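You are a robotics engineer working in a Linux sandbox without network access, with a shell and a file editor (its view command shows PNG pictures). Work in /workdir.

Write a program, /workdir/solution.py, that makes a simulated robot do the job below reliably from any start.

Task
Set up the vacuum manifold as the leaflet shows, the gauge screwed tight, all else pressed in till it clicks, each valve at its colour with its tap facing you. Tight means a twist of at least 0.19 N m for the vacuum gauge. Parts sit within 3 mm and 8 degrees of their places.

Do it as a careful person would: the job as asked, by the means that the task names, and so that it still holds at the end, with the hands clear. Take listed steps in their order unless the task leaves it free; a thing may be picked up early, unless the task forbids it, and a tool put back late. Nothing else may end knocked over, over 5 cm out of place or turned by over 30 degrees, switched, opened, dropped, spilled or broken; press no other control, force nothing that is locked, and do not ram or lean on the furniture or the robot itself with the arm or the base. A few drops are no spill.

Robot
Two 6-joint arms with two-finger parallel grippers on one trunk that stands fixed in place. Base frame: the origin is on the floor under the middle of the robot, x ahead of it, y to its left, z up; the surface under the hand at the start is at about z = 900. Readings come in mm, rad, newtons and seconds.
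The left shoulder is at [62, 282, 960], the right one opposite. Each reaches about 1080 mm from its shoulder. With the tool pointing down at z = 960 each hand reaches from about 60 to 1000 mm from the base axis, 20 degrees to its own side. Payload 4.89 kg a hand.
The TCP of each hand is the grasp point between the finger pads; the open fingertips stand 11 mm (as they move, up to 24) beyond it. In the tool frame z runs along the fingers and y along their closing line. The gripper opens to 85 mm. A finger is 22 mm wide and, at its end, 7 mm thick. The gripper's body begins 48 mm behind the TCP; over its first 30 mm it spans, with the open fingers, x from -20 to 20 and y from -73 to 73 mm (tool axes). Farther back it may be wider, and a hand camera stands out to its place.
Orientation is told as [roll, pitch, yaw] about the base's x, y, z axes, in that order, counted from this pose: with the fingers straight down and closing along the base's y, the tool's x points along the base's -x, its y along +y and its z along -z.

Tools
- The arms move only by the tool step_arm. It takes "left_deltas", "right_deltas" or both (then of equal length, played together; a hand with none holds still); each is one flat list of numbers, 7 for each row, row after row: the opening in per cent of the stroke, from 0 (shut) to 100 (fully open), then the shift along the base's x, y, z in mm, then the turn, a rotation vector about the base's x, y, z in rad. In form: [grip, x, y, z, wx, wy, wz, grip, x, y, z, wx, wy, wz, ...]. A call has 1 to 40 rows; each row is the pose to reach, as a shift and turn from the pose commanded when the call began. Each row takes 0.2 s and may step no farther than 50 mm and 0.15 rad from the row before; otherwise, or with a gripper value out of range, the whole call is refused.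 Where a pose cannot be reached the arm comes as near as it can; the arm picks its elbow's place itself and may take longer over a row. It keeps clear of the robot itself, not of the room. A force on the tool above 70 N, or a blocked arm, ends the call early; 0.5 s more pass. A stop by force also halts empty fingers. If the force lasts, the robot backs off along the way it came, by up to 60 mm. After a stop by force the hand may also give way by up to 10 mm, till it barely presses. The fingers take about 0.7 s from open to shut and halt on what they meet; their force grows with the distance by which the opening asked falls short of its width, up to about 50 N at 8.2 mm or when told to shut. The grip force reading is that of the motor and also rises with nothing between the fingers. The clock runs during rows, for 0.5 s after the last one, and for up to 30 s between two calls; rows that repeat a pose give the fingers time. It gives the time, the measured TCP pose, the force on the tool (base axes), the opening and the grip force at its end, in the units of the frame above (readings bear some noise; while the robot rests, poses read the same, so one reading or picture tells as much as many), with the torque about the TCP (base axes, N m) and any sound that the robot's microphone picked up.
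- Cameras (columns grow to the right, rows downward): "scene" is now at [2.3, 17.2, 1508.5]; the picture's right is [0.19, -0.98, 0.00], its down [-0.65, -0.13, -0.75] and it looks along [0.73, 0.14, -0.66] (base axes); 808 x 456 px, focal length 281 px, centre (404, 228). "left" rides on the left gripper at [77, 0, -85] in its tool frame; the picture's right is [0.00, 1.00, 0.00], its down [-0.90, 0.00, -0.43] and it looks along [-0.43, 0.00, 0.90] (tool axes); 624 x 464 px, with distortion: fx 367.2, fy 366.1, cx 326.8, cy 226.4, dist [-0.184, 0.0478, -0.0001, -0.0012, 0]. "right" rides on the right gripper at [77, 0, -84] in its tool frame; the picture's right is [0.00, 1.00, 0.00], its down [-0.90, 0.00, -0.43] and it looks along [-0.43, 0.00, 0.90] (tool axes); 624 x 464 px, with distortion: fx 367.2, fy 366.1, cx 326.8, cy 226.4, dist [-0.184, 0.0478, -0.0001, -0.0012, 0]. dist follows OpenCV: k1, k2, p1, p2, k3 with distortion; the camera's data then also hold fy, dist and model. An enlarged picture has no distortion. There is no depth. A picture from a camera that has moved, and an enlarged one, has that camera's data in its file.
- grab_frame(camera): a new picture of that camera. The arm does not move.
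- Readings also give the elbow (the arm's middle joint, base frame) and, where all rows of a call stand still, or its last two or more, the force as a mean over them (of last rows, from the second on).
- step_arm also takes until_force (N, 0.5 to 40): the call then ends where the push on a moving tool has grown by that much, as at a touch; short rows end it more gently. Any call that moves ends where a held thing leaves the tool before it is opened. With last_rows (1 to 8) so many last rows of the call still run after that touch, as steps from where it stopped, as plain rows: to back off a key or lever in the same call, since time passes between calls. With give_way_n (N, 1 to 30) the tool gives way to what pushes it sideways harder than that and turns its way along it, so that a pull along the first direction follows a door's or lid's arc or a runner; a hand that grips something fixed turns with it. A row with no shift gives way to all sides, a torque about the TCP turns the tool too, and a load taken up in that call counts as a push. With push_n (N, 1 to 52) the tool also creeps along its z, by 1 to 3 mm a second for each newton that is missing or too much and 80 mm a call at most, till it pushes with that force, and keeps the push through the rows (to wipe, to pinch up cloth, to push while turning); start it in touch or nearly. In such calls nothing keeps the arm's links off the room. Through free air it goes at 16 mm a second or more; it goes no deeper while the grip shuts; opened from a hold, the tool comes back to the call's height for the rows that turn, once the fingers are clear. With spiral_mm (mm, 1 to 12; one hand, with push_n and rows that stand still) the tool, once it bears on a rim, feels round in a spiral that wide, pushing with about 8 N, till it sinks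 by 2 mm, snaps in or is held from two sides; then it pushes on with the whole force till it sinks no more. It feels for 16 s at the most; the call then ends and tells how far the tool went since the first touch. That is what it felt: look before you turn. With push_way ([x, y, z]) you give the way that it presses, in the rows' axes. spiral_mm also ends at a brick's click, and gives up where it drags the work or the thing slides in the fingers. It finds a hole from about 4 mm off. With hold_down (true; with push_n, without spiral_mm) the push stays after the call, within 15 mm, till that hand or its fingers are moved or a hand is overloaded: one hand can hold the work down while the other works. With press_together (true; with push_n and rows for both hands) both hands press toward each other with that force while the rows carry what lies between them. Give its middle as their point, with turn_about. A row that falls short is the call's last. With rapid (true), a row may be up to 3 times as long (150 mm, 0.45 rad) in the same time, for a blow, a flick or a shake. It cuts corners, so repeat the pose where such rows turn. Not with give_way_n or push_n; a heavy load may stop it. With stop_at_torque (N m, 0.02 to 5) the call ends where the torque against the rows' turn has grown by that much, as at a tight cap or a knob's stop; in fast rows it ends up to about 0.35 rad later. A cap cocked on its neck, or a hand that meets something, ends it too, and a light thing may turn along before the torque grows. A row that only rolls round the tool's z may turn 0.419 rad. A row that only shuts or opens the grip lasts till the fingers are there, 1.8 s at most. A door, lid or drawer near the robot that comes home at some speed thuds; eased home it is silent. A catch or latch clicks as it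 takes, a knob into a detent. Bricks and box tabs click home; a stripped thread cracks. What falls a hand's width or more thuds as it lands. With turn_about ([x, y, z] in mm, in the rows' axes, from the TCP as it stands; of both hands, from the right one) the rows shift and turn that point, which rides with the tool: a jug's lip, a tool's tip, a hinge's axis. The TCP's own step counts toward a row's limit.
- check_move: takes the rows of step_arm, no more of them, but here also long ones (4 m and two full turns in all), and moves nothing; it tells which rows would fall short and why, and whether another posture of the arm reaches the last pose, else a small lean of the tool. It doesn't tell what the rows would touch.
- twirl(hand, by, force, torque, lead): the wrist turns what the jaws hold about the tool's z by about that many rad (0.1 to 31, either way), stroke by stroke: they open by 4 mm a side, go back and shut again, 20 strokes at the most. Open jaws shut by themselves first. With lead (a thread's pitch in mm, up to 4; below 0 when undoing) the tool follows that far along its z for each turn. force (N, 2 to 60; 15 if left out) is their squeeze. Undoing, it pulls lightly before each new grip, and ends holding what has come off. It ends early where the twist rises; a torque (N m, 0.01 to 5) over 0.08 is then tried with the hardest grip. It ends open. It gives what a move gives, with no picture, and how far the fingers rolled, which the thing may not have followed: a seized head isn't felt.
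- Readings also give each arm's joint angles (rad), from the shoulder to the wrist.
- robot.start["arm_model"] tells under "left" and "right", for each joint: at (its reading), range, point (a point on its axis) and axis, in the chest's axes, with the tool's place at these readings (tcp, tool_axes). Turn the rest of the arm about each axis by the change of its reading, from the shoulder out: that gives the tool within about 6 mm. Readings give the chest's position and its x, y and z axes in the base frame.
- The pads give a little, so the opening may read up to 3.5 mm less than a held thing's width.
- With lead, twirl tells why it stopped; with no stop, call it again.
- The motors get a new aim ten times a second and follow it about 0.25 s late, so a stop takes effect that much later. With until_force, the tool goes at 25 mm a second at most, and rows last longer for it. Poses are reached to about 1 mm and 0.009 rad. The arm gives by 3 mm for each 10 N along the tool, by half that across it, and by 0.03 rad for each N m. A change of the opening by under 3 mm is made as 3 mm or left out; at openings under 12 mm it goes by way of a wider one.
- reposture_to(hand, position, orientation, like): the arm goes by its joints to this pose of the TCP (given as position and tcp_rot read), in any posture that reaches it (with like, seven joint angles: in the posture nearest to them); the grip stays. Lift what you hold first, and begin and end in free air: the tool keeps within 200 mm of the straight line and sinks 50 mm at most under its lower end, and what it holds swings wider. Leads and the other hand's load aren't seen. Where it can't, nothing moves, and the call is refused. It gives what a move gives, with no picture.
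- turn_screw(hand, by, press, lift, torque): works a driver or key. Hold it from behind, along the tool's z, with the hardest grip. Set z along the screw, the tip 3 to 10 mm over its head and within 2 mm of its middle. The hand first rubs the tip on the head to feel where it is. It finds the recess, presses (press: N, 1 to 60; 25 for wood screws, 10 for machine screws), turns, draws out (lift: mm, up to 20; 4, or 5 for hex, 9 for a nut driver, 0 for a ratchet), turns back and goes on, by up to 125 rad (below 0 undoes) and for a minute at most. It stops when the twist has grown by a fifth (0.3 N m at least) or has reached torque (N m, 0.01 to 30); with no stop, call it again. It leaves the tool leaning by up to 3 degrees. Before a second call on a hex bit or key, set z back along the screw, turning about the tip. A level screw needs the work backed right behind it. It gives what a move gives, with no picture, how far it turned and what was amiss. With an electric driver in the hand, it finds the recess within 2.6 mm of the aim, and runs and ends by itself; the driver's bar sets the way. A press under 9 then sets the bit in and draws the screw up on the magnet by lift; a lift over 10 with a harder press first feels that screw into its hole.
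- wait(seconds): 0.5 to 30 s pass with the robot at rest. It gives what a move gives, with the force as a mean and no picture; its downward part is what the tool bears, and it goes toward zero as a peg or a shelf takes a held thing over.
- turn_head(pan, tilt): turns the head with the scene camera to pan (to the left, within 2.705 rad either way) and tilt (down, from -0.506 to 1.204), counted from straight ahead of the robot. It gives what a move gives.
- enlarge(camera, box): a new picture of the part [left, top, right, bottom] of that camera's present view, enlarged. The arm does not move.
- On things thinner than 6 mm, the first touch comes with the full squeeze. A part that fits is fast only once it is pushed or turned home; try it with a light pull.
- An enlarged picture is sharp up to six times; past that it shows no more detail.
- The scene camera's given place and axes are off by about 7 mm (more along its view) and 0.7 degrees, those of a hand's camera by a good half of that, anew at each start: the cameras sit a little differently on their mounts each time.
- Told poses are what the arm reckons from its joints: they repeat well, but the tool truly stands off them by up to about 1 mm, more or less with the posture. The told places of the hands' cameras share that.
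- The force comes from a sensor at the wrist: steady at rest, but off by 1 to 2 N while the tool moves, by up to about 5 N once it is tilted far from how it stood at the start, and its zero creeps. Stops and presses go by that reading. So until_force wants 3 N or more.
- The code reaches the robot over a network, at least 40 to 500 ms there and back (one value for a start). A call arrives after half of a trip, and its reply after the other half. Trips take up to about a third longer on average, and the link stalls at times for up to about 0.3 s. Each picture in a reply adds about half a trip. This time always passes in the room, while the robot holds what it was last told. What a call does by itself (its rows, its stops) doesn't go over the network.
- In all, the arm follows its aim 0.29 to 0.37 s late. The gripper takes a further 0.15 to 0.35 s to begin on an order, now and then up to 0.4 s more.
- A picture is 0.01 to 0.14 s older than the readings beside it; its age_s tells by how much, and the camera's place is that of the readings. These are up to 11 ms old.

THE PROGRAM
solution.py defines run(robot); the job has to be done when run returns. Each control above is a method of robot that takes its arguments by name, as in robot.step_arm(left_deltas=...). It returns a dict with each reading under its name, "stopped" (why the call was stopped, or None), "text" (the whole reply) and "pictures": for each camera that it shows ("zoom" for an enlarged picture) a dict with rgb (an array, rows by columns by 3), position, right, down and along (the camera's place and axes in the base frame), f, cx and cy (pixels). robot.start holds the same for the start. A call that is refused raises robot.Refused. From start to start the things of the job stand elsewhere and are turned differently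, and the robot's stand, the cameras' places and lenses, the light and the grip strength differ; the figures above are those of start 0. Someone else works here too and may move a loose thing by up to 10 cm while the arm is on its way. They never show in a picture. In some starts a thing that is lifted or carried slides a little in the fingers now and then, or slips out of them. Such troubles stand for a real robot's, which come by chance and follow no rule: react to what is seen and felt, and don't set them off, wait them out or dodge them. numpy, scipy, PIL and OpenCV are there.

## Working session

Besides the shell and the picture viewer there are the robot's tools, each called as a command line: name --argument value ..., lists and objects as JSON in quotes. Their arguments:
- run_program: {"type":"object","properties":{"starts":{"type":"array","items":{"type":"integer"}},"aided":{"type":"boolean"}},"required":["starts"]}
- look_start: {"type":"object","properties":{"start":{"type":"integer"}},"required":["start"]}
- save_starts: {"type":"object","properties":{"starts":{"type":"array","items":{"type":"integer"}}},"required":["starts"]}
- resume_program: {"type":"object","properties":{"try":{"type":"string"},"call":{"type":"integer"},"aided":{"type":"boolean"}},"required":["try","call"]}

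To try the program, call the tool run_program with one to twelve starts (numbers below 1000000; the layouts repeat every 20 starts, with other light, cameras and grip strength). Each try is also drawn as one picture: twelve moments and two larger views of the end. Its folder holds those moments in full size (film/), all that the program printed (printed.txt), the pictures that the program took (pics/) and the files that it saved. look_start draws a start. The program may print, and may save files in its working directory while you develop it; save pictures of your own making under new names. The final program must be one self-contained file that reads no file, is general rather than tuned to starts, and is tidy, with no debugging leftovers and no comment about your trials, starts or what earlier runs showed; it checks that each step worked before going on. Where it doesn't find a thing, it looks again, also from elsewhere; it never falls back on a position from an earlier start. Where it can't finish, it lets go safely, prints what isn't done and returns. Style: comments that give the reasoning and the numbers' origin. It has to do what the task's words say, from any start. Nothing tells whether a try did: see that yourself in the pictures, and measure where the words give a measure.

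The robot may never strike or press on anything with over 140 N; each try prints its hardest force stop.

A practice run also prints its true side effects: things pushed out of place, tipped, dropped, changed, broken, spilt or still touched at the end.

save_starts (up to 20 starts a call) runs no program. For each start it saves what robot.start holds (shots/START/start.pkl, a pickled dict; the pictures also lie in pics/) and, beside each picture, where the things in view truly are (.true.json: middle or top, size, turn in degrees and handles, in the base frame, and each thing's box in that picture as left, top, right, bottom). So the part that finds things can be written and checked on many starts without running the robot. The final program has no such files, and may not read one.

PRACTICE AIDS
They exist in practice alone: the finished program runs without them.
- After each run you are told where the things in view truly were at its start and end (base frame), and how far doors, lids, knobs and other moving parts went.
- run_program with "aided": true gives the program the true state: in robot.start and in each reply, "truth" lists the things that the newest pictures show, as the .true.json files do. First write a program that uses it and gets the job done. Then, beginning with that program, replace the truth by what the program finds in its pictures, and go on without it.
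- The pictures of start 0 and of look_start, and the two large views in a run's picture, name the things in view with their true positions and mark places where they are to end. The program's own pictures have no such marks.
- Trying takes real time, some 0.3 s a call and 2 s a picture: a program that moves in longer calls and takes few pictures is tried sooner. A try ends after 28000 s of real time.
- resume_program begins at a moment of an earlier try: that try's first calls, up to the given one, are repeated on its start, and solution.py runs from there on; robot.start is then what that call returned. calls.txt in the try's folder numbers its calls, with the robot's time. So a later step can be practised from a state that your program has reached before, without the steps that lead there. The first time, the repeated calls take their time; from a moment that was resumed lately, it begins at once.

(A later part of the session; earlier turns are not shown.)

```bash
cd /workdir; python3 -c "
import pickle,json,numpy as np, cv2, scipy, PIL
print(np.__version__,cv2.__version__,scipy.__version__,PIL.__version__)
s=pickle.load(open('shots/0/start.pkl','rb'))
for k,v in s.items():
    if k=='pictures':
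        for c,p in v.items(): print(c,{a:(b.shape if hasattr(b,'shape') and a=='rgb' else b) for a,b in p.items()})
    else: print(k,':',v)
for i in range(20):
    s=pickle.load(open(f'shots/{i}/start.pkl','rb'))
    th={}
    for c in ['scene','left','right']:
        for t in json.load(open(f'shots/{i}/pics/000_{c}.true.json'))['things']:
            th[(t['name'],tuple(t['centre']))]=t
    print('---',i,s['left_position'],s['right_position'],s['chest position'] if 'chest position' in s else '', s.get('head pan, tilt'))
    for t in th.values(): print('  ',t['name'],t['centre'],t['size'],t['yaw'],t['tilt'],t['foot_top_z'])
"; which gcc g++ cc; python3 -c "import numba" ; python3 -c "import torch"; python3 -c "import sklearn"; python3 -c "import matplotlib"
```

```text
2.3.5 4.12.0 1.16.1 12.3.0
stopped : None
text : time_s: 0.0
left_position: [479.4, 290.5, 1216.1]
left_tcp_rot: [0.0, 0.0, 0.0]
left_wrist_force: [0.0, 0.0, 0.0]
left_torque: [0.0, 0.0, 0.0]
left_gripper_width: 85.3
left_gripper_force: 0.1
left_joint angles: [-0.012, -0.157, 0.0, 1.525, 1.37, 1.571, -0.012]
left_elbow: [-5.9, 412.0, 1380.1]
right_position: [375.8, -96.4, 1270.8]
right_tcp_rot: [0.0, 0.0, 0.0]
right_wrist_force: [0.0, 0.0, 0.0]
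right_torque: [0.0, 0.0, 0.0]
right_gripper_width: 85.3
right_gripper_force: 0.1
right_joint angles: [0.497, -0.089, 0.0, 1.325, 1.234, 1.571, 0.497]
right_elbow: [23.0, -432.0, 1382.7]
chest position: [-0.0, -0.1, 960.1]
chest axes: [[1.0, 0.0, 0.0], [0.0, 1.0, 0.0], [0.0, 0.0, 1.0]]
head pan, tilt: [0.192, 0.726]
time_s : 0.0
left_position : [479.4, 290.5, 1216.1]
left_tcp_rot : [0.0, 0.0, 0.0]
left_wrist_force : [0.0, 0.0, 0.0]
left_torque : [0.0, 0.0, 0.0]
left_gripper_width : 85.3
left_gripper_force : 0.1
left_joint angles : [-0.012, -0.157, 0.0, 1.525, 1.37, 1.571, -0.012]
left_elbow : [-5.9, 412.0, 1380.1]
right_position : [375.8, -96.4, 1270.8]
right_tcp_rot : [0.0, 0.0, 0.0]
right_wrist_force : [0.0, 0.0, 0.0]
right_torque : [0.0, 0.0, 0.0]
right_gripper_width : 85.3
right_gripper_force : 0.1
right_joint angles : [0.497, -0.089, 0.0, 1.325, 1.234, 1.571, 0.497]
right_elbow : [23.0, -432.0, 1382.7]
chest position : [-0.0, -0.1, 960.1]
chest axes : [[1.0, 0.0, 0.0], [0.0, 1.0, 0.0], [0.0, 0.0, 1.0]]
head pan, tilt : [0.192, 0.726]
scene {'position': array([   2.3,   17.2, 1508.5]), 'right': array([ 0.1913, -0.9815,  0.    ]), 'down': array([-0.6518, -0.127 , -0.7476]), 'along': array([ 0.7338,  0.143 , -0.6641]), 'f': 280.9, 'cx': 404.0, 'cy': 228.0, 'age_s': 0.044, 'rgb': (456, 808, 3)}
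right {'position': array([ 299.7,  -97.6, 1355.5]), 'right': array([-0.0019,  1.    , -0.0014]), 'down': array([0.9033, 0.0023, 0.4292]), 'along': array([ 4.292e-01, -4.000e-04, -9.033e-01]), 'f': 367.2, 'cx': 326.8, 'cy': 226.4, 'fy': 366.1, 'dist': array([-1.84e-01,  4.78e-02, -1.00e-04, -1.20e-03,  0.00e+00]), 'model': 'radial', 'age_s': 0.04, 'rgb': (464, 624, 3)}
left {'position': array([ 402.5,  291.1, 1300.6]), 'right': array([-0.0018,  1.    , -0.0018]), 'down': array([0.9033, 0.0024, 0.4291]), 'along': array([ 4.291e-01, -8.000e-04, -9.033e-01]), 'f': 367.2, 'cx': 326.8, 'cy': 226.4, 'fy': 366.1, 'dist': array([-1.84e-01,  4.78e-02, -1.00e-04, -1.20e-03,  0.00e+00]), 'model': 'radial', 'age_s': 0.017, 'rgb': (464, 624, 3)}
arm_model : {'left': {'at': [-0.01134, -0.15673, 0.0, 1.52612, 1.36973, 1.57027, -0.01152], 'range': [[-2.96706, 2.96706], [-1.65806, 1.95477], [0.0, 0.0], [0.03491, 2.86234], [-1.15192, 4.76475], [-2.96706, 2.96706], [-3.05433, 3.05433]], 'point': [[60.0, 420.0, 0.0], [61.6, 282.0, 0.0], [61.6, 282.0, 0.0], [-6.2, 412.2, 419.8], [377.8, 416.6, 498.2], [379.2, 289.6, 498.2], [479.3, 290.7, 398.3]], 'axis': [[0.0, 0.0, -1.0], [-0.0114, 0.9999, 0.0], [0.0, 0.0, 0.0], [-0.0114, 0.9999, 0.0], [0.0114, -0.9999, 0.0], [0.9999, 0.0114, 0.0005], [-0.0005, 0.0005, 1.0]], 'slides': [False, False, False, False, False, False, False], 'tcp': [479.3, 290.6, 256.2], 'tool_axes': [[-1.0, 0.0001, -0.0005], [0.0001, 1.0, -0.0005], [0.0005, -0.0005, -1.0]]}, 'right': {'at': [0.49707, -0.08971, 0.0, 1.32401, 1.23465, 1.57097, 0.49707], 'range': [[-2.96706, 2.96706], [-1.65806, 1.95477], [0.0, 0.0], [0.03491, 2.86234], [-1.15192, 4.76475], [-2.96706, 2.96706], [-3.05433, 3.05433]], 'point': [[60.0, -420.0, 0.0], [-5.8, -298.7, 0.0], [-5.8, -298.7, 0.0], [23.2, -432.0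, 423.3], [348.5, -255.5, 552.7], [287.9, -143.9, 552.7], [375.8, -96.2, 452.7]], 'axis': [[0.0, 0.0, 1.0], [-0.4768, 0.879, 0.0], [0.0, 0.0, 0.0], [-0.4768, 0.879, 0.0], [0.4768, -0.879, 0.0], [-0.879, -0.4768, -0.0003], [0.0003, 0.0, -1.0]], 'slides': [False, False, False, False, False, False, False], 'tcp': [375.9, -96.2, 310.7], 'tool_axes': [[-1.0, 0.0, -0.0003], [0.0, 1.0, 0.0], [0.0003, 0.0, -1.0]]}}
--- 0 [479.4, 290.5, 1216.1] [375.8, -96.4, 1270.8] [-0.0, -0.1, 960.1] [0.192, 0.726]
   vacuum gauge [657.0, -248.0, 950.0] [48.0, 48.0, 43.0] -90.0 0 [929.0, 972.0]
   luer stopper [635.0, 515.0, 911.0] [14.0, 14.0, 27.0] 25.0 90 [904.0, 918.0]
   luer stopper [709.0, 73.0, 911.0] [14.0, 14.0, 27.0] -106.0 90 [904.0, 918.0]
   red luer valve [661.0, 306.0, 912.0] [22.0, 27.0, 41.0] -45.0 91 [898.0, 927.0]
   yellow luer valve [617.0, 465.0, 931.0] [22.0, 27.0, 41.0] -90.0 0 [911.0, 952.0]
   green luer valve [687.0, 465.0, 931.0] [22.0, 27.0, 41.0] -90.0 0 [911.0, 952.0]
   blue luer valve [557.0, 349.0, 912.0] [22.0, 27.0, 41.0] 72.0 91 [898.0, 927.0]
   binding column [622.0, -140.0, 942.0] [19.0, 19.0, 69.0] -90.0 0 [908.0, 977.0]
   binding column [622.0, -190.0, 942.0] [19.0, 19.0, 69.0] -90.0 0 [908.0, 977.0]
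   binding column [692.0, -140.0, 942.0] [19.0, 19.0, 69.0] -90.0 0 [908.0, 977.0]
   binding column [692.0, -190.0, 942.0] [19.0, 19.0, 69.0] -90.0 0 [908.0, 977.0]
   vacuum manifold [607.0, 108.0, 934.0] [324.0, 100.0, 60.0] -90.0 0 [904.0, 964.0]
   valve holder [657.0, 410.0, 912.0] [150.0, 110.0, 16.0] -90.0 0 [904.0, 920.0]
   manifold tray [657.0, 110.0, 906.0] [840.0, 300.0, 12.0] -90.0 0 [900.0, 912.0]
--- 1 [523.2, 201.7, 1195.0] [453.1, -141.1, 1204.7] [-0.0, 0.1, 960.2] [0.079, 0.693]
   vacuum gauge [757.0, -298.0, 950.0] [48.0, 48.0, 43.0] -90.0 0 [929.0, 972.0]
   luer stopper [664.0, 447.0, 911.0] [14.0, 14.0, 27.0] 16.0 90 [904.0, 918.0]
   luer stopper [789.0, 50.0, 911.0] [14.0, 14.0, 27.0] -91.0 90 [904.0, 918.0]
   red luer valve [787.0, 360.0, 931.0] [22.0, 27.0, 41.0] -90.0 0 [911.0, 952.0]
   yellow luer valve [644.0, 382.0, 912.0] [22.0, 27.0, 41.0] 16.0 91 [898.0, 927.0]
   green luer valve [787.0, 415.0, 931.0] [22.0, 27.0, 41.0] -90.0 0 [911.0, 952.0]
   blue luer valve [642.0, 287.0, 912.0] [22.0, 27.0, 41.0] 41.0 91 [898.0, 927.0]
   binding column [722.0, -190.0, 942.0] [19.0, 19.0, 69.0] -90.0 0 [908.0, 977.0]
   binding column [722.0, -240.0, 942.0] [19.0, 19.0, 69.0] -90.0 0 [908.0, 977.0]
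   binding column [792.0, -190.0, 942.0] [19.0, 19.0, 69.0] -90.0 0 [908.0, 977.0]
   binding column [792.0, -240.0, 942.0] [19.0, 19.0, 69.0] -90.0 0 [908.0, 977.0]
   vacuum manifold [707.0, 58.0, 934.0] [324.0, 100.0, 60.0] -90.0 0 [904.0, 964.0]
   valve holder [757.0, 360.0, 912.0] [150.0, 110.0, 16.0] -90.0 0 [904.0, 920.0]
   manifold tray [757.0, 60.0, 906.0] [840.0, 300.0, 12.0] -90.0 0 [900.0, 912.0]
   column holder [757.0, -240.0, 921.0] [160.0, 110.0, 34.0] -90.0 0 [904.0, 938.0]
--- 2 [505.7, 242.0, 1218.6] [525.6, -194.5, 1167.0] [0.0, 0.0, 959.9] [0.171, 0.653]
   vacuum gauge [807.0, -248.0, 950.0] [48.0, 48.0, 43.0] -90.0 0 [929.0, 972.0]
   luer stopper [897.0, 372.0, 911.0] [14.0, 14.0, 27.0] 74.0 90 [904.0, 918.0]
   luer stopper [835.0, 73.0, 911.0] [14.0, 14.0, 27.0] -40.0 90 [904.0, 918.0]
   red luer valve [819.0, 316.0, 912.0] [22.0, 27.0, 41.0] -135.0 91 [898.0, 927.0]
   yellow luer valve [679.0, 452.0, 912.0] [22.0, 27.0, 41.0] -21.0 91 [898.0, 927.0]
   green luer valve [814.0, 505.0, 912.0] [22.0, 27.0, 41.0] -112.0 91 [898.0, 927.0]
   blue luer valve [728.0, 367.0, 912.0] [22.0, 27.0, 41.0] 83.0 91 [898.0, 927.0]
   binding column [772.0, -140.0, 942.0] [19.0, 19.0, 69.0] -90.0 0 [908.0, 977.0]
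   binding column [772.0, -190.0, 942.0] [19.0, 19.0, 69.0] -90.0 0 [908.0, 977.0]
   binding column [842.0, -140.0, 942.0] [19.0, 19.0, 69.0] -90.0 0 [908.0, 977.0]
   binding column [842.0, -190.0, 942.0] [19.0, 19.0, 69.0] -90.0 0 [908.0, 977.0]
   column holder [807.0, -190.0, 921.0] [160.0, 110.0, 34.0] -90.0 0 [904.0, 938.0]
   vacuum manifold [757.0, 108.0, 934.0] [324.0, 100.0, 60.0] -90.0 0 [904.0, 964.0]
--- 3 [464.3, 314.4, 1181.9] [380.6, -75.0, 1243.7] [0.1, 0.0, 960.0] [0.195, 0.66]
   vacuum gauge [757.0, -198.0, 950.0] [48.0, 48.0, 43.0] -90.0 0 [929.0, 972.0]
   luer stopper [877.0, 452.0, 911.0] [14.0, 14.0, 27.0] -121.0 90 [902.0, 919.0]
   luer stopper [823.0, 442.0, 911.0] [14.0, 14.0, 27.0] -8.0 90 [902.0, 919.0]
   red luer valve [851.0, 358.0, 912.0] [22.0, 27.0, 41.0] -59.0 91 [898.0, 927.0]
   yellow luer valve [718.0, 515.0, 931.0] [22.0, 27.0, 41.0] -90.0 0 [911.0, 952.0]
   green luer valve [842.0, 518.0, 912.0] [22.0, 27.0, 41.0] 132.0 91 [898.0, 927.0]
   blue luer valve [690.0, 452.0, 917.0] [22.0, 27.0, 41.0] -144.0 111 [898.0, 936.0]
   binding column [722.0, -90.0, 942.0] [19.0, 19.0, 69.0] -90.0 0 [908.0, 977.0]
   binding column [722.0, -140.0, 942.0] [19.0, 19.0, 69.0] -90.0 0 [908.0, 977.0]
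   binding column [792.0, -90.0, 942.0] [19.0, 19.0, 69.0] -90.0 0 [908.0, 977.0]
   binding column [792.0, -140.0, 942.0] [19.0, 19.0, 69.0] -90.0 0 [908.0, 977.0]
   vacuum manifold [707.0, 158.0, 934.0] [324.0, 100.0, 60.0] -90.0 0 [904.0, 964.0]
   valve holder [757.0, 460.0, 912.0] [150.0, 110.0, 16.0] -90.0 0 [904.0, 920.0]
   manifold tray [757.0, 160.0, 906.0] [840.0, 300.0, 12.0] -90.0 0 [900.0, 912.0]
--- 4 [475.5, 296.5, 1219.5] [445.2, -162.6, 1254.2] [-0.2, 0.0, 959.9] [0.126, 0.691]
   vacuum gauge [707.0, -298.0, 950.0] [48.0, 48.0, 43.0] -90.0 0 [929.0, 972.0]
   luer stopper [827.0, 0.0, 911.0] [14.0, 14.0, 27.0] -125.0 90 [904.0, 918.0]
   luer stopper [835.0, 359.0, 911.0] [14.0, 14.0, 27.0] 136.0 90 [904.0, 918.0]
   red luer valve [825.0, 294.0, 912.0] [22.0, 27.0, 41.0] 1.0 91 [898.0, 927.0]
   yellow luer valve [681.0, 454.0, 912.0] [22.0, 27.0, 41.0] 91.0 91 [898.0, 927.0]
   green luer valve [812.0, 465.0, 916.0] [22.0, 27.0, 41.0] -65.0 91 [899.0, 933.0]
   blue luer valve [667.0, 360.0, 931.0] [22.0, 27.0, 41.0] -90.0 0 [911.0, 952.0]
   binding column [672.0, -190.0, 942.0] [19.0, 19.0, 69.0] -90.0 0 [908.0, 977.0]
   binding column [672.0, -240.0, 942.0] [19.0, 19.0, 69.0] -90.0 0 [908.0, 977.0]
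   binding column [742.0, -190.0, 942.0] [19.0, 19.0, 69.0] -90.0 0 [908.0, 977.0]
   binding column [742.0, -240.0, 942.0] [19.0, 19.0, 69.0] -90.0 0 [908.0, 977.0]
   valve holder [707.0, 360.0, 912.0] [150.0, 110.0, 16.0] -90.0 0 [904.0, 920.0]
   vacuum manifold [657.0, 58.0, 934.0] [324.0, 100.0, 60.0] -90.0 0 [904.0, 964.0]
   column holder [707.0, -240.0, 921.0] [160.0, 110.0, 34.0] -90.0 0 [904.0, 938.0]
--- 5 [467.9, 308.4, 1196.7] [520.4, -207.3, 1179.1] [-0.0, -0.1, 960.0] [0.141, 0.696]
   vacuum gauge [707.0, -248.0, 950.0] [48.0, 48.0, 43.0] -90.0 0 [929.0, 972.0]
   luer stopper [743.0, 134.0, 911.0] [14.0, 14.0, 27.0] -3.0 90 [904.0, 918.0]
   red luer valve [737.0, 410.0, 931.0] [22.0, 27.0, 41.0] -90.0 0 [911.0, 952.0]
   yellow luer valve [627.0, 486.0, 912.0] [22.0, 27.0, 41.0] 5.0 91 [898.0, 927.0]
   green luer valve [742.0, 513.0, 916.0] [22.0, 27.0, 41.0] -138.0 103 [900.0, 931.0]
   blue luer valve [607.0, 431.0, 912.0] [22.0, 27.0, 41.0] 154.0 91 [898.0, 927.0]
   binding column [672.0, -140.0, 942.0] [19.0, 19.0, 69.0] -90.0 0 [908.0, 977.0]
   binding column [672.0, -190.0, 942.0] [19.0, 19.0, 69.0] -90.0 0 [908.0, 977.0]
   binding column [742.0, -140.0, 942.0] [19.0, 19.0, 69.0] -90.0 0 [908.0, 977.0]
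   binding column [742.0, -190.0, 942.0] [19.0, 19.0, 69.0] -90.0 0 [908.0, 977.0]
   column holder [707.0, -190.0, 921.0] [160.0, 110.0, 34.0] -90.0 0 [904.0, 938.0]
   vacuum manifold [657.0, 108.0, 934.0] [324.0, 100.0, 60.0] -90.0 0 [904.0, 964.0]
   valve holder [707.0, 410.0, 912.0] [150.0, 110.0, 16.0] -90.0 0 [904.0, 920.0]
   manifold tray [707.0, 110.0, 906.0] [840.0, 300.0, 12.0] -90.0 0 [900.0, 912.0]
--- 6 [439.7, 177.3, 1247.2] [441.6, -172.2, 1249.1] [0.2, 0.1, 960.0] [0.063, 0.719]
   vacuum gauge [707.0, -298.0, 950.0] [48.0, 48.0, 43.0] -90.0 0 [929.0, 972.0]
   luer stopper [580.0, 365.0, 911.0] [14.0, 14.0, 27.0] -143.0 90 [904.0, 918.0]
   luer stopper [831.0, 326.0, 911.0] [14.0, 14.0, 27.0] -14.0 90 [904.0, 918.0]
   red luer valve [778.0, 387.0, 912.0] [22.0, 27.0, 41.0] 175.0 91 [898.0, 927.0]
   yellow luer valve [632.0, 466.0, 916.0] [22.0, 27.0, 41.0] -64.0 97 [897.0, 935.0]
   green luer valve [758.0, 452.0, 912.0] [22.0, 27.0, 41.0] 112.0 91 [898.0, 927.0]
   blue luer valve [624.0, 299.0, 912.0] [22.0, 27.0, 41.0] 148.0 91 [898.0, 927.0]
   binding column [672.0, -190.0, 942.0] [19.0, 19.0, 69.0] -90.0 0 [908.0, 977.0]
   binding column [672.0, -240.0, 942.0] [19.0, 19.0, 69.0] -90.0 0 [908.0, 977.0]
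   binding column [742.0, -190.0, 942.0] [19.0, 19.0, 69.0] -90.0 0 [908.0, 977.0]
   binding column [742.0, -240.0, 942.0] [19.0, 19.0, 69.0] -90.0 0 [908.0, 977.0]
   vacuum manifold [657.0, 58.0, 934.0] [324.0, 100.0, 60.0] -90.0 0 [904.0, 964.0]
   column holder [707.0, -240.0, 921.0] [160.0, 110.0, 34.0] -90.0 0 [904.0, 938.0]
--- 7 [426.2, 207.8, 1255.4] [377.1, -91.1, 1227.1] [0.1, 0.1, 959.9] [0.054, 0.731]
   vacuum gauge [657.0, -298.0, 950.0] [48.0, 48.0, 43.0] -90.0 0 [929.0, 972.0]
   luer stopper [567.0, 298.0, 911.0] [14.0, 14.0, 27.0] 95.0 90 [902.0, 921.0]
   luer stopper [776.0, 322.0, 911.0] [14.0, 14.0, 27.0] 49.0 90 [902.0, 919.0]
   red luer valve [687.0, 266.0, 912.0] [22.0, 27.0, 41.0] -69.0 91 [898.0, 927.0]
   yellow luer valve [632.0, 452.0, 912.0] [22.0, 27.0, 41.0] -57.0 91 [898.0, 927.0]
   green luer valve [734.0, 413.0, 912.0] [22.0, 27.0, 41.0] 149.0 91 [898.0, 927.0]
   blue luer valve [617.0, 360.0, 931.0] [22.0, 27.0, 41.0] -90.0 0 [911.0, 952.0]
   binding column [622.0, -190.0, 942.0] [19.0, 19.0, 69.0] -90.0 0 [908.0, 977.0]
   binding column [622.0, -240.0, 942.0] [19.0, 19.0, 69.0] -90.0 0 [908.0, 977.0]
   binding column [692.0, -190.0, 942.0] [19.0, 19.0, 69.0] -90.0 0 [908.0, 977.0]
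   binding column [692.0, -240.0, 942.0] [19.0, 19.0, 69.0] -90.0 0 [908.0, 977.0]
   vacuum manifold [607.0, 58.0, 934.0] [324.0, 100.0, 60.0] -90.0 0 [904.0, 964.0]
   valve holder [657.0, 360.0, 912.0] [150.0, 110.0, 16.0] -90.0 0 [904.0, 920.0]
   column holder [657.0, -240.0, 921.0] [160.0, 110.0, 34.0] -90.0 0 [904.0, 938.0]
   manifold tray [657.0, 60.0, 906.0] [840.0, 300.0, 12.0] -90.0 0 [900.0, 912.0]
--- 8 [487.3, 276.8, 1242.6] [381.3, -72.8, 1269.7] [0.1, 0.1, 960.0] [0.089, 0.635]
   vacuum gauge [807.0, -248.0, 950.0] [48.0, 48.0, 43.0] -90.0 0 [929.0, 972.0]
   luer stopper [857.0, 87.0, 911.0] [14.0, 14.0, 27.0] -112.0 90 [902.0, 919.0]
   luer stopper [786.0, 504.0, 911.0] [14.0, 14.0, 27.0] 64.0 90 [904.0, 918.0]
   red luer valve [835.0, 305.0, 912.0] [22.0, 27.0, 41.0] -52.0 91 [898.0, 927.0]
   yellow luer valve [695.0, 453.0, 912.0] [22.0, 27.0, 41.0] -91.0 91 [898.0, 927.0]
   green luer valve [880.0, 438.0, 912.0] [22.0, 27.0, 41.0] 177.0 91 [898.0, 927.0]
   blue luer valve [729.0, 300.0, 912.0] [22.0, 27.0, 41.0] 33.0 91 [898.0, 927.0]
   binding column [772.0, -140.0, 942.0] [19.0, 19.0, 69.0] -90.0 0 [908.0, 977.0]
   binding column [772.0, -190.0, 942.0] [19.0, 19.0, 69.0] -90.0 0 [908.0, 977.0]
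   binding column [842.0, -140.0, 942.0] [19.0, 19.0, 69.0] -90.0 0 [908.0, 977.0]
   binding column [842.0, -190.0, 942.0] [19.0, 19.0, 69.0] -90.0 0 [908.0, 977.0]
   vacuum manifold [757.0, 108.0, 934.0] [324.0, 100.0, 60.0] -90.0 0 [904.0, 964.0]
--- 9 [510.8, 230.8, 1170.4] [525.5, -194.8, 1198.2] [0.2, -0.0, 960.0] [0.065, 0.721]
   vacuum gauge [707.0, -298.0, 950.0] [48.0, 48.0, 43.0] -90.0 0 [929.0, 972.0]
   luer stopper [765.0, 44.0, 911.0] [14.0, 14.0, 27.0] 148.0 90 [904.0, 918.0]
   luer stopper [591.0, 287.0, 911.0] [14.0, 14.0, 27.0] -165.0 90 [904.0, 918.0]
   red luer valve [782.0, 320.0, 912.0] [22.0, 27.0, 41.0] 155.0 91 [898.0, 927.0]
   yellow luer valve [644.0, 446.0, 912.0] [22.0, 27.0, 41.0] 155.0 91 [898.0, 927.0]
   green luer valve [798.0, 382.0, 912.0] [22.0, 27.0, 41.0] 78.0 91 [898.0, 927.0]
   blue luer valve [684.0, 259.0, 912.0] [22.0, 27.0, 41.0] 173.0 91 [898.0, 927.0]
   binding column [672.0, -190.0, 942.0] [19.0, 19.0, 69.0] -90.0 0 [908.0, 977.0]
   binding column [672.0, -240.0, 942.0] [19.0, 19.0, 69.0] -90.0 0 [908.0, 977.0]
   binding column [742.0, -190.0, 942.0] [19.0, 19.0, 69.0] -90.0 0 [908.0, 977.0]
   binding column [742.0, -240.0, 942.0] [19.0, 19.0, 69.0] -90.0 0 [908.0, 977.0]
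   vacuum manifold [657.0, 58.0, 934.0] [324.0, 100.0, 60.0] -90.0 0 [904.0, 964.0]
   column holder [707.0, -240.0, 921.0] [160.0, 110.0, 34.0] -90.0 0 [904.0, 938.0]
   valve holder [707.0, 360.0, 912.0] [150.0, 110.0, 16.0] -90.0 0 [904.0, 920.0]
   manifold tray [707.0, 60.0, 906.0] [840.0, 300.0, 12.0] -90.0 0 [900.0, 912.0]
--- 10 [430.6, 199.3, 1244.3] [371.5, -112.1, 1262.4] [0.1, -0.1, 960.1] [0.077, 0.681]
   vacuum gauge [757.0, -298.0, 950.0] [48.0, 48.0, 43.0] -90.0 0 [929.0, 972.0]
   luer stopper [628.0, 366.0, 911.0] [14.0, 14.0, 27.0] -59.0 90 [904.0, 918.0]
   luer stopper [717.0, 264.0, 911.0] [14.0, 14.0, 27.0] -126.0 90 [904.0, 918.0]
   red luer valve [871.0, 376.0, 912.0] [22.0, 27.0, 41.0] 14.0 91 [898.0, 927.0]
   yellow luer valve [750.0, 466.0, 916.0] [22.0, 27.0, 41.0] -139.0 106 [899.0, 933.0]
   green luer valve [849.0, 463.0, 914.0] [22.0, 27.0, 41.0] -136.0 97 [899.0, 929.0]
   blue luer valve [686.0, 389.0, 917.0] [22.0, 27.0, 41.0] 175.0 109 [898.0, 935.0]
   binding column [722.0, -190.0, 942.0] [19.0, 19.0, 69.0] -90.0 0 [908.0, 977.0]
   binding column [722.0, -240.0, 942.0] [19.0, 19.0, 69.0] -90.0 0 [908.0, 977.0]
   binding column [792.0, -190.0, 942.0] [19.0, 19.0, 69.0] -90.0 0 [908.0, 977.0]
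   binding column [792.0, -240.0, 942.0] [19.0, 19.0, 69.0] -90.0 0 [908.0, 977.0]
   vacuum manifold [707.0, 58.0, 934.0] [324.0, 100.0, 60.0] -90.0 0 [904.0, 964.0]
--- 11 [469.9, 305.5, 1182.4] [392.8, -585.2, 1175.7] [0.2, 0.1, 959.9] [0.091, 0.653]
   vacuum gauge [757.0, -298.0, 950.0] [48.0, 48.0, 43.0] -90.0 0 [929.0, 972.0]
   luer stopper [844.0, 402.0, 911.0] [14.0, 14.0, 27.0] 49.0 90 [904.0, 918.0]
   luer stopper [798.0, 517.0, 907.0] [14.0, 14.0, 27.0] 27.0 90 [898.0, 915.0]
   red luer valve [868.0, 313.0, 912.0] [22.0, 27.0, 41.0] -149.0 91 [898.0, 927.0]
   yellow luer valve [717.0, 415.0, 931.0] [22.0, 27.0, 41.0] -90.0 0 [911.0, 952.0]
   green luer valve [787.0, 415.0, 931.0] [22.0, 27.0, 41.0] -90.0 0 [911.0, 952.0]
   blue luer valve [717.0, 360.0, 931.0] [22.0, 27.0, 41.0] -90.0 0 [911.0, 952.0]
   binding column [722.0, -190.0, 942.0] [19.0, 19.0, 69.0] -90.0 0 [908.0, 977.0]
   binding column [722.0, -240.0, 942.0] [19.0, 19.0, 69.0] -90.0 0 [908.0, 977.0]
   binding column [792.0, -190.0, 942.0] [19.0, 19.0, 69.0] -90.0 0 [908.0, 977.0]
   binding column [792.0, -240.0, 942.0] [19.0, 19.0, 69.0] -90.0 0 [908.0, 977.0]
   valve holder [757.0, 360.0, 912.0] [150.0, 110.0, 16.0] -90.0 0 [904.0, 920.0]
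   vacuum manifold [707.0, 58.0, 934.0] [324.0, 100.0, 60.0] -90.0 0 [904.0, 964.0]
--- 12 [598.0, 359.5, 1180.4] [527.4, -189.8, 1176.6] [-0.0, 0.0, 959.9] [0.12, 0.646]
   vacuum gauge [757.0, -298.0, 950.0] [48.0, 48.0, 43.0] -90.0 0 [929.0, 972.0]
   luer stopper [866.0, 23.0, 911.0] [14.0, 14.0, 27.0] 68.0 90 [904.0, 918.0]
   luer stopper [644.0, 365.0, 911.0] [14.0, 14.0, 27.0] 13.0 90 [904.0, 918.0]
   red luer valve [879.0, 334.0, 912.0] [22.0, 27.0, 41.0] -93.0 91 [898.0, 927.0]
   yellow luer valve [732.0, 467.0, 916.0] [22.0, 27.0, 41.0] -93.0 107 [899.0, 934.0]
   green luer valve [876.0, 453.0, 912.0] [22.0, 27.0, 41.0] 131.0 91 [898.0, 927.0]
   blue luer valve [717.0, 360.0, 931.0] [22.0, 27.0, 41.0] -90.0 0 [911.0, 952.0]
   binding column [722.0, -190.0, 942.0] [19.0, 19.0, 69.0] -90.0 0 [908.0, 977.0]
   binding column [722.0, -240.0, 942.0] [19.0, 19.0, 69.0] -90.0 0 [908.0, 977.0]
   binding column [792.0, -190.0, 942.0] [19.0, 19.0, 69.0] -90.0 0 [908.0, 977.0]
   binding column [792.0, -240.0, 942.0] [19.0, 19.0, 69.0] -90.0 0 [908.0, 977.0]
   valve holder [757.0, 360.0, 912.0] [150.0, 110.0, 16.0] -90.0 0 [904.0, 920.0]
   column holder [757.0, -240.0, 921.0] [160.0, 110.0, 34.0] -90.0 0 [904.0, 938.0]
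   vacuum manifold [707.0, 58.0, 934.0] [324.0, 100.0, 60.0] -90.0 0 [904.0, 964.0]
   manifold tray [757.0, 60.0, 906.0] [840.0, 300.0, 12.0] -90.0 0 [900.0, 912.0]
--- 13 [470.8, 304.2, 1248.6] [399.1, -570.9, 1183.3] [0.0, 0.0, 960.0] [0.099, 0.625]
   vacuum gauge [857.0, -248.0, 950.0] [48.0, 48.0, 43.0] -90.0 0 [929.0, 972.0]
   luer stopper [969.0, 200.0, 911.0] [14.0, 14.0, 27.0] -9.0 90 [904.0, 918.0]
   luer stopper [737.0, 435.0, 911.0] [14.0, 14.0, 27.0] 53.0 90 [904.0, 918.0]
   red luer valve [982.0, 395.0, 912.0] [22.0, 27.0, 41.0] 134.0 91 [898.0, 927.0]
   yellow luer valve [831.0, 511.0, 915.0] [22.0, 27.0, 41.0] -63.0 71 [896.0, 933.0]
   green luer valve [884.0, 562.0, 908.0] [22.0, 27.0, 41.0] 91.0 91 [894.0, 923.0]
   blue luer valve [817.0, 410.0, 931.0] [22.0, 27.0, 41.0] -90.0 0 [911.0, 952.0]
   binding column [822.0, -140.0, 942.0] [19.0, 19.0, 69.0] -90.0 0 [908.0, 977.0]
   binding column [822.0, -190.0, 942.0] [19.0, 19.0, 69.0] -90.0 0 [908.0, 977.0]
   binding column [892.0, -140.0, 942.0] [19.0, 19.0, 69.0] -90.0 0 [908.0, 977.0]
   binding column [892.0, -190.0, 942.0] [19.0, 19.0, 69.0] -90.0 0 [908.0, 977.0]
--- 14 [482.9, 283.8, 1184.9] [445.2, -165.6, 1227.1] [0.1, 0.0, 960.1] [0.098, 0.677]
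   vacuum gauge [757.0, -298.0, 950.0] [48.0, 48.0, 43.0] -90.0 0 [929.0, 972.0]
   luer stopper [837.0, 273.0, 911.0] [14.0, 14.0, 27.0] -151.0 90 [904.0, 918.0]
   luer stopper [679.0, 434.0, 911.0] [14.0, 14.0, 27.0] -5.0 90 [904.0, 918.0]
   red luer valve [885.0, 362.0, 912.0] [22.0, 27.0, 41.0] -127.0 91 [898.0, 927.0]
   yellow luer valve [715.0, 467.0, 916.0] [22.0, 27.0, 41.0] -104.0 97 [897.0, 935.0]
   green luer valve [870.0, 461.0, 912.0] [22.0, 27.0, 41.0] 86.0 91 [898.0, 927.0]
   blue luer valve [717.0, 360.0, 931.0] [22.0, 27.0, 41.0] -90.0 0 [911.0, 952.0]
   binding column [722.0, -190.0, 942.0] [19.0, 19.0, 69.0] -90.0 0 [908.0, 977.0]
   binding column [722.0, -240.0, 942.0] [19.0, 19.0, 69.0] -90.0 0 [908.0, 977.0]
   binding column [792.0, -190.0, 942.0] [19.0, 19.0, 69.0] -90.0 0 [908.0, 977.0]
   binding column [792.0, -240.0, 942.0] [19.0, 19.0, 69.0] -90.0 0 [908.0, 977.0]
   valve holder [757.0, 360.0, 912.0] [150.0, 110.0, 16.0] -90.0 0 [904.0, 920.0]
   vacuum manifold [707.0, 58.0, 934.0] [324.0, 100.0, 60.0] -90.0 0 [904.0, 964.0]
   column holder [757.0, -240.0, 921.0] [160.0, 110.0, 34.0] -90.0 0 [904.0, 938.0]
--- 15 [471.6, 302.3, 1171.7] [363.3, -136.6, 1258.7] [0.0, 0.1, 959.9] [0.099, 0.649]
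   vacuum gauge [807.0, -248.0, 950.0] [48.0, 48.0, 43.0] -90.0 0 [929.0, 972.0]
   luer stopper [902.0, 378.0, 911.0] [14.0, 14.0, 27.0] 97.0 90 [904.0, 918.0]
   luer stopper [839.0, 148.0, 911.0] [14.0, 14.0, 27.0] -30.0 90 [904.0, 918.0]
   red luer valve [903.0, 426.0, 912.0] [22.0, 27.0, 41.0] -108.0 91 [898.0, 927.0]
   yellow luer valve [706.0, 461.0, 912.0] [22.0, 27.0, 41.0] -146.0 91 [898.0, 927.0]
   green luer valve [891.0, 475.0, 912.0] [22.0, 27.0, 41.0] -155.0 91 [898.0, 927.0]
   blue luer valve [730.0, 383.0, 912.0] [22.0, 27.0, 41.0] -80.0 91 [898.0, 927.0]
   binding column [772.0, -140.0, 942.0] [19.0, 19.0, 69.0] -90.0 0 [908.0, 977.0]
   binding column [772.0, -190.0, 942.0] [19.0, 19.0, 69.0] -90.0 0 [908.0, 977.0]
   binding column [842.0, -140.0, 942.0] [19.0, 19.0, 69.0] -90.0 0 [908.0, 977.0]
   binding column [842.0, -190.0, 942.0] [19.0, 19.0, 69.0] -90.0 0 [908.0, 977.0]
   vacuum manifold [757.0, 108.0, 934.0] [324.0, 100.0, 60.0] -90.0 0 [904.0, 964.0]
   valve holder [807.0, 410.0, 912.0] [150.0, 110.0, 16.0] -90.0 0 [904.0, 920.0]
--- 16 [499.8, 253.0, 1201.7] [371.2, -114.5, 1257.8] [0.1, -0.2, 960.2] [0.051, 0.719]
   vacuum gauge [707.0, -298.0, 950.0] [48.0, 48.0, 43.0] -90.0 0 [929.0, 972.0]
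   luer stopper [708.0, 277.0, 911.0] [14.0, 14.0, 27.0] -149.0 90 [904.0, 918.0]
   luer stopper [633.0, 300.0, 911.0] [14.0, 14.0, 27.0] -102.0 90 [904.0, 918.0]
   red luer valve [776.0, 297.0, 916.0] [22.0, 27.0, 41.0] 47.0 108 [899.0, 934.0]
   yellow luer valve [694.0, 452.0, 912.0] [22.0, 27.0, 41.0] -102.0 91 [898.0, 927.0]
   green luer valve [788.0, 419.0, 912.0] [22.0, 27.0, 41.0] 98.0 91 [898.0, 927.0]
   blue luer valve [620.0, 368.0, 912.0] [22.0, 27.0, 41.0] -106.0 91 [898.0, 927.0]
   binding column [672.0, -190.0, 942.0] [19.0, 19.0, 69.0] -90.0 0 [908.0, 977.0]
   binding column [672.0, -240.0, 942.0] [19.0, 19.0, 69.0] -90.0 0 [908.0, 977.0]
   binding column [742.0, -190.0, 942.0] [19.0, 19.0, 69.0] -90.0 0 [908.0, 977.0]
   binding column [742.0, -240.0, 942.0] [19.0, 19.0, 69.0] -90.0 0 [908.0, 977.0]
   vacuum manifold [657.0, 58.0, 934.0] [324.0, 100.0, 60.0] -90.0 0 [904.0, 964.0]
   valve holder [707.0, 360.0, 912.0] [150.0, 110.0, 16.0] -90.0 0 [904.0, 920.0]
   manifold tray [707.0, 60.0, 906.0] [840.0, 300.0, 12.0] -90.0 0 [900.0, 912.0]
--- 17 [487.2, 278.7, 1255.0] [527.7, -189.5, 1182.5] [0.1, -0.0, 960.1] [0.082, 0.724]
   vacuum gauge [657.0, -298.0, 950.0] [48.0, 48.0, 43.0] -90.0 0 [929.0, 972.0]
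   luer stopper [790.0, 158.0, 911.0] [14.0, 14.0, 27.0] 146.0 90 [904.0, 918.0]
   luer stopper [714.0, 232.0, 911.0] [14.0, 14.0, 27.0] 133.0 90 [904.0, 918.0]
   red luer valve [766.0, 305.0, 912.0] [22.0, 27.0, 41.0] -80.0 91 [898.0, 927.0]
   yellow luer valve [653.0, 456.0, 912.0] [22.0, 27.0, 41.0] 147.0 91 [898.0, 927.0]
   green luer valve [750.0, 456.0, 912.0] [22.0, 27.0, 41.0] -159.0 91 [898.0, 927.0]
   blue luer valve [580.0, 349.0, 912.0] [22.0, 27.0, 41.0] -77.0 90 [898.0, 927.0]
   binding column [622.0, -190.0, 942.0] [19.0, 19.0, 69.0] -90.0 0 [908.0, 977.0]
   binding column [622.0, -240.0, 942.0] [19.0, 19.0, 69.0] -90.0 0 [908.0, 977.0]
   binding column [692.0, -190.0, 942.0] [19.0, 19.0, 69.0] -90.0 0 [908.0, 977.0]
   binding column [692.0, -240.0, 942.0] [19.0, 19.0, 69.0] -90.0 0 [908.0, 977.0]
   column holder [657.0, -240.0, 921.0] [160.0, 110.0, 34.0] -90.0 0 [904.0, 938.0]
   vacuum manifold [607.0, 58.0, 934.0] [324.0, 100.0, 60.0] -90.0 0 [904.0, 964.0]
   valve holder [657.0, 360.0, 912.0] [150.0, 110.0, 16.0] -90.0 0 [904.0, 920.0]
   manifold tray [657.0, 60.0, 906.0] [840.0, 300.0, 12.0] -90.0 0 [900.0, 912.0]
--- 18 [409.0, 239.4, 1264.5] [526.2, -192.5, 1189.9] [-0.0, -0.1, 960.1] [0.04, 0.693]
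   vacuum gauge [757.0, -298.0, 950.0] [48.0, 48.0, 43.0] -90.0 0 [929.0, 972.0]
   luer stopper [837.0, 188.0, 911.0] [14.0, 14.0, 27.0] 25.0 90 [904.0, 918.0]
   luer stopper [673.0, 333.0, 911.0] [14.0, 14.0, 27.0] -135.0 90 [904.0, 918.0]
   red luer valve [798.0, 263.0, 912.0] [22.0, 27.0, 41.0] 167.0 91 [898.0, 927.0]
   yellow luer valve [651.0, 396.0, 912.0] [22.0, 27.0, 41.0] 54.0 91 [898.0, 927.0]
   green luer valve [829.0, 399.0, 912.0] [22.0, 27.0, 41.0] -165.0 91 [898.0, 927.0]
   blue luer valve [658.0, 301.0, 912.0] [22.0, 27.0, 41.0] 103.0 91 [898.0, 927.0]
   binding column [722.0, -190.0, 942.0] [19.0, 19.0, 69.0] -90.0 0 [908.0, 977.0]
   binding column [722.0, -240.0, 942.0] [19.0, 19.0, 69.0] -90.0 0 [908.0, 977.0]
   binding column [792.0, -190.0, 942.0] [19.0, 19.0, 69.0] -90.0 0 [908.0, 977.0]
   binding column [792.0, -240.0, 942.0] [19.0, 19.0, 69.0] -90.0 0 [908.0, 977.0]
   column holder [757.0, -240.0, 921.0] [160.0, 110.0, 34.0] -90.0 0 [904.0, 938.0]
   vacuum manifold [707.0, 58.0, 934.0] [324.0, 100.0, 60.0] -90.0 0 [904.0, 964.0]
   manifold tray [757.0, 60.0, 906.0] [840.0, 300.0, 12.0] -90.0 0 [900.0, 912.0]
--- 19 [512.9, 226.1, 1205.5] [456.5, -129.0, 1215.3] [0.1, 0.1, 960.0] [0.044, 0.721]
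   vacuum gauge [707.0, -298.0, 950.0] [48.0, 48.0, 43.0] -90.0 0 [929.0, 972.0]
   luer stopper [810.0, 43.0, 911.0] [14.0, 14.0, 27.0] -97.0 90 [903.0, 919.0]
   luer stopper [582.0, 121.0, 911.0] [14.0, 14.0, 27.0] -49.0 90 [901.0, 921.0]
   red luer valve [785.0, 392.0, 912.0] [22.0, 27.0, 41.0] -70.0 91 [898.0, 927.0]
   yellow luer valve [692.0, 470.0, 918.0] [22.0, 27.0, 41.0] -113.0 90 [904.0, 932.0]
   green luer valve [745.0, 477.0, 918.0] [22.0, 27.0, 41.0] -59.0 89 [904.0, 932.0]
   blue luer valve [619.0, 441.0, 912.0] [22.0, 27.0, 41.0] 120.0 91 [898.0, 927.0]
   binding column [672.0, -190.0, 942.0] [19.0, 19.0, 69.0] -90.0 0 [908.0, 977.0]
   binding column [672.0, -240.0, 942.0] [19.0, 19.0, 69.0] -90.0 0 [908.0, 977.0]
   binding column [742.0, -190.0, 942.0] [19.0, 19.0, 69.0] -90.0 0 [908.0, 977.0]
   binding column [742.0, -240.0, 942.0] [19.0, 19.0, 69.0] -90.0 0 [908.0, 977.0]
   vacuum manifold [657.0, 58.0, 934.0] [324.0, 100.0, 60.0] -90.0 0 [904.0, 964.0]
   valve holder [707.0, 360.0, 912.0] [150.0, 110.0, 16.0] -90.0 0 [904.0, 920.0]
   manifold tray [707.0, 60.0, 906.0] [840.0, 300.0, 12.0] -90.0 0 [900.0, 912.0]
   column holder [707.0, -240.0, 921.0] [160.0, 110.0, 34.0] -90.0 0 [904.0, 938.0]which: no gcc in (/usr/local/sbin:/usr/local/bin:/usr/sbin:/usr/bin:/sbin:/bin)
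which: no g++ in (/usr/local/sbin:/usr/local/bin:/usr/sbin:/usr/bin:/sbin:/bin)
which: no cc in (/usr/local/sbin:/usr/local/bin:/usr/sbin:/usr/bin:/sbin:/bin)
Traceback (most recent call last):
  File "<string>", line 1, in <module>
    import numba
ModuleNotFoundError: No module named 'numba'
Traceback (most recent call last):
  File "<string>", line 1, in <module>
    import torch
ModuleNotFoundError: No module named 'torch'
Traceback (most recent call last):
  File "<string>", line 1, in <module>
    import sklearn
ModuleNotFoundError: No module named 'sklearn'
Traceback (most recent call last):
  File "<string>", line 1, in <module>
    import matplotlib
ModuleNotFoundError: No module named 'matplotlib'
```

```bash
cd /workdir; cat > solution.py <<'EOF'
import numpy as np, pickle
from scipy.spatial.transform import Rotation as Rot
def run(robot):
    s=robot.start
    print(s.get('truth'))
    # raise the left hand out of the view
    r=robot.turn_head(pan=0.75,tilt=0.5)
    print(r['text'])
    r=robot.enlarge(camera='scene',box=[0,0,808,456])
    print(r['text'])
    print({k:v for k,v in r['pictures']['zoom'].items() if k!='rgb'}, r['pictures']['zoom']['rgb'].shape)
    r=robot.enlarge(camera='scene',box=[300,150,500,300])
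    print({k:v for k,v in r['pictures']['zoom'].items() if k!='rgb'}, r['pictures']['zoom']['rgb'].shape)
    r=robot.enlarge(camera='left',box=[50,150,330,330])
    print({k:v for k,v in r['pictures']['zoom'].items() if k!='rgb'}, r['pictures']['zoom']['rgb'].shape)
    r=robot.enlarge(camera='left',box=[310,160,530,330])
    r=robot.enlarge(camera='right',box=[180,260,330,380])
    rows=[]
    for i in range(1,7): rows+= [100,-30*i,-20*i,0,0,0,0]
    r=robot.step_arm(left_deltas=rows)
    print(r['text'])
    r=robot.enlarge(camera='scene',box=[300,150,500,300])
EOF
```

```text
(no output)
```

run_program --starts '[0]' --aided true

```text
start 0: the program ran to its end; ended at 9 s after 8 calls; force stops 0; side effects: none; picture: runs/002_start0/film.png
truly, at the start (base frame, mm): vacuum gauge middle [657.0, -248.0, 950.0], turned -90.0 degrees; luer stopper middle [635.0, 515.0, 911.0], turned 25.0 degrees; luer stopper middle [709.0, 73.0, 911.0], turned -106.0 degrees; red luer valve middle [661.0, 306.0, 912.0], turned -45.0 degrees; yellow luer valve middle [617.0, 465.0, 931.0], turned -90.0 degrees; green luer valve middle [687.0, 465.0, 931.0], turned -90.0 degrees; blue luer valve middle [557.0, 349.0, 912.0], turned 72.0 degrees; binding column middle [622.0, -140.0, 942.0], turned -90.0 degrees; binding column middle [622.0, -190.0, 942.0], turned -90.0 degrees; binding column middle [692.0, -140.0, 942.0], turned -90.0 degrees; binding column middle [692.0, -190.0, 942.0], turned -90.0 degrees; vacuum manifold middle [607.0, 108.0, 934.0], turned -90.0 degrees; valve holder middle [657.0, 410.0, 912.0], turned -90.0 degrees; manifold tray middle [657.0, 110.0, 906.0], turned -90.0 degrees
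truly, at the end (base frame, mm): vacuum gauge middle [657.0, -248.0, 950.0], turned -90.0 degrees; luer stopper middle [635.0, 515.0, 911.0], turned 25.0 degrees; luer stopper middle [709.0, 73.0, 911.0], turned -106.0 degrees; red luer valve middle [661.0, 306.0, 912.0], turned -45.0 degrees; yellow luer valve middle [617.0, 465.0, 931.0], turned -90.0 degrees; green luer valve middle [687.0, 465.0, 931.0], turned -90.0 degrees; blue luer valve middle [557.0, 349.0, 912.0], turned 72.0 degrees; binding column middle [622.0, -140.0, 942.0], turned -90.0 degrees; binding column middle [622.0, -190.0, 942.0], turned -90.0 degrees; binding column middle [692.0, -140.0, 942.0], turned -90.0 degrees; binding column middle [692.0, -190.0, 942.0], turned -90.0 degrees; vacuum manifold middle [607.0, 108.0, 934.0], turned -90.0 degrees
t': 0, 'foot_top_z': [904.0, 920.0]}, {'name': 'manifold tray', 'centre': [657.0, 110.0, 906.0], 'size': [840.0, 300.0, 12.0], 'yaw': -90.0, 'tilt': 0, 'foot_top_z': [900.0, 912.0]}]
time_s: 1.8
left_position: [479.5, 290.6, 1216.1]
left_tcp_rot: [0.0, 0.0, 0.0]
left_wrist_force: [-0.1, 0.0, 0.0]
left_torque: [0.0, -0.02, 0.0]
left_gripper_width: 85.3
left_gripper_force: 0.0
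left_joint angles: [-0.012, -0.157, 0.0, 1.525, 1.37, 1.571, -0.012]
left_elbow: [-5.9, 412.0, 1380.1]
right_position: [375.8, -96.4, 1270.8]
right_tcp_rot: [0.0, 0.0, 0.0]
right_wrist_force: [0.0, 0.1, 0.0]
right_torque: [-0.02, 0.0, 0.0]
right_gripper_width: 85.3
right_gripper_force: 0.0
right_joint angles: [0.497, -0.089, 0.0, 1.325, 1.234, 1.571, 0.497]
right_elbow: [23.0, -432.0, 1382.7]
chest position: [-0.0, -0.1, 960.1]
chest axes: [[1.0, 0.0, 0.0], [0.0, 1.0, 0.0], [0.0, 0.0, 1.0]]
head pan, tilt: [0.75, 0.497]
1.00 times; it has an f, cx and cy of its own
{'position': array([ -14.2,   67. , 1530. ]), 'right': array([ 0.6821, -0.7313,  0.    ]), 'down': array([-0.3493, -0.3257, -0.8786]), 'along': array([ 0.6425,  0.5992, -0.4776]), 'f': 280.9, 'cx': 404.0, 'cy': 228.0, 'age_s': 0.034} (456, 808, 3)
{'position': array([ -14.2,   67. , 1530. ]), 'right': array([ 0.6821, -0.7313,  0.    ]), 'down': array([-0.3493, -0.3257, -0.8786]), 'along': array([ 0.6425,  0.5992, -0.4776]), 'f': 854.1, 'cx': 416.2, 'cy': 237.1, 'age_s': 0.025} (456, 808, 3)
{'position': array([ 402.5,  291.1, 1300.6]), 'right': array([-0.0018,  1.    , -0.0018]), 'down': array([0.9033, 0.0024, 0.4291]), 'along': array([ 4.291e-01, -9.000e-04, -9.033e-01]), 'f': 723.7, 'cx': 617.5, 'cy': 198.0, 'age_s': 0.018} (458, 624, 3)
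time_s: 7.7
left_position: [299.2, 170.9, 1215.9]
left_tcp_rot: [0.002, -0.003, 0.0]
left_wrist_force: [-0.4, -0.3, 0.9]
left_torque: [0.06, -0.05, -0.02]
left_gripper_width: 85.3
left_gripper_force: 0.1
left_joint angles: [0.408, -0.386, 0.0, 1.688, 1.304, 1.574, 0.41]
left_elbow: [-88.9, 476.9, 1353.9]
right_position: [375.9, -96.5, 1270.7]
right_tcp_rot: [0.0, 0.0, 0.0]
right_wrist_force: [0.2, 0.1, 0.2]
right_torque: [-0.01, 0.03, 0.0]
right_gripper_width: 85.3
right_gripper_force: 0.1
right_joint angles: [0.497, -0.089, 0.0, 1.325, 1.234, 1.571, 0.497]
right_elbow: [23.0, -432.0, 1382.7]
left joints allow a turn about the tool's z of: [3.316, -2.618]
chest position: [0.1, -0.1, 960.1]
chest axes: [[1.0, 0.0, -0.0001], [0.0, 1.0, 0.0], [0.0001, 0.0, 1.0]]
head pan, tilt: [0.75, 0.497]
```

```bash
cd /workdir; ls -R runs; cat runs/002_start0/calls.txt; head -c 1500 runs/002_start0/printed.txt
```

```text
runs:
002_start0

runs/002_start0:
calls.txt
film
film.png
pics
printed.txt
solution.py

runs/002_start0/film:
00_0s.png
01_0s.png
02_0s.png
03_5s.png
04_5s.png
05_5s.png
06_5s.png
07_5s.png
08_5s.png
09_9s.png
10_9s.png
11_9s.png

runs/002_start0/pics:
000_left.json
000_left.png
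000_right.json
000_right.png
000_scene.json
000_scene.png
002_zoom.json
002_zoom.png
003_zoom.json
003_zoom.png
004_zoom.json
004_zoom.png
005_zoom.json
005_zoom.png
006_zoom.json
006_zoom.png
009_zoom.json
009_zoom.png
1 1.8 s turn_head
2 2.2 s enlarge
3 3.0 s enlarge
4 3.8 s enlarge
5 4.5 s enlarge
6 5.2 s enlarge
7 7.7 s step_arm
8 8.2 s enlarge
[{'name': 'vacuum gauge', 'centre': [657.0, -248.0, 950.0], 'size': [48.0, 48.0, 43.0], 'yaw': -90.0, 'tilt': 0, 'foot_top_z': [929.0, 972.0]}, {'name': 'luer stopper', 'centre': [635.0, 515.0, 911.0], 'size': [14.0, 14.0, 27.0], 'yaw': 25.0, 'tilt': 90, 'foot_top_z': [904.0, 918.0]}, {'name': 'luer stopper', 'centre': [709.0, 73.0, 911.0], 'size': [14.0, 14.0, 27.0], 'yaw': -106.0, 'tilt': 90, 'foot_top_z': [904.0, 918.0]}, {'name': 'red luer valve', 'centre': [661.0, 306.0, 912.0], 'size': [22.0, 27.0, 41.0], 'yaw': -45.0, 'tilt': 91, 'foot_top_z': [898.0, 927.0]}, {'name': 'yellow luer valve', 'centre': [617.0, 465.0, 931.0], 'size': [22.0, 27.0, 41.0], 'yaw': -90.0, 'tilt': 0, 'foot_top_z': [911.0, 952.0]}, {'name': 'green luer valve', 'centre': [687.0, 465.0, 931.0], 'size': [22.0, 27.0, 41.0], 'yaw': -90.0, 'tilt': 0, 'foot_top_z': [911.0, 952.0]}, {'name': 'blue luer valve', 'centre': [557.0, 349.0, 912.0], 'size': [22.0, 27.0, 41.0], 'yaw': 72.0, 'tilt': 91, 'foot_top_z': [898.0, 927.0]}, {'name': 'binding column', 'centre': [622.0, -140.0, 942.0], 'size': [19.0, 19.0, 69.0], 'yaw': -90.0, 'tilt': 0, 'foot_top_z': [908.0, 977.0]}, {'name': 'binding column', 'centre': [622.0, -190.0, 942.0], 'size': [19.0, 19.0, 69.0], 'yaw': -90.0, 'tilt': 0, 'foot_top_z': [908.0, 977.0]}, {'name': 'binding column', 'centre': [692.0, -140.0, 942.0], 'size': [19.0, 19.0, 69.0], 'yaw': -90.0, 'tilt': 0, 'foot_top_z': [908.0, 977.0]}, {'name':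 'binding column', 'centre': [692.0, -190.0, 
```

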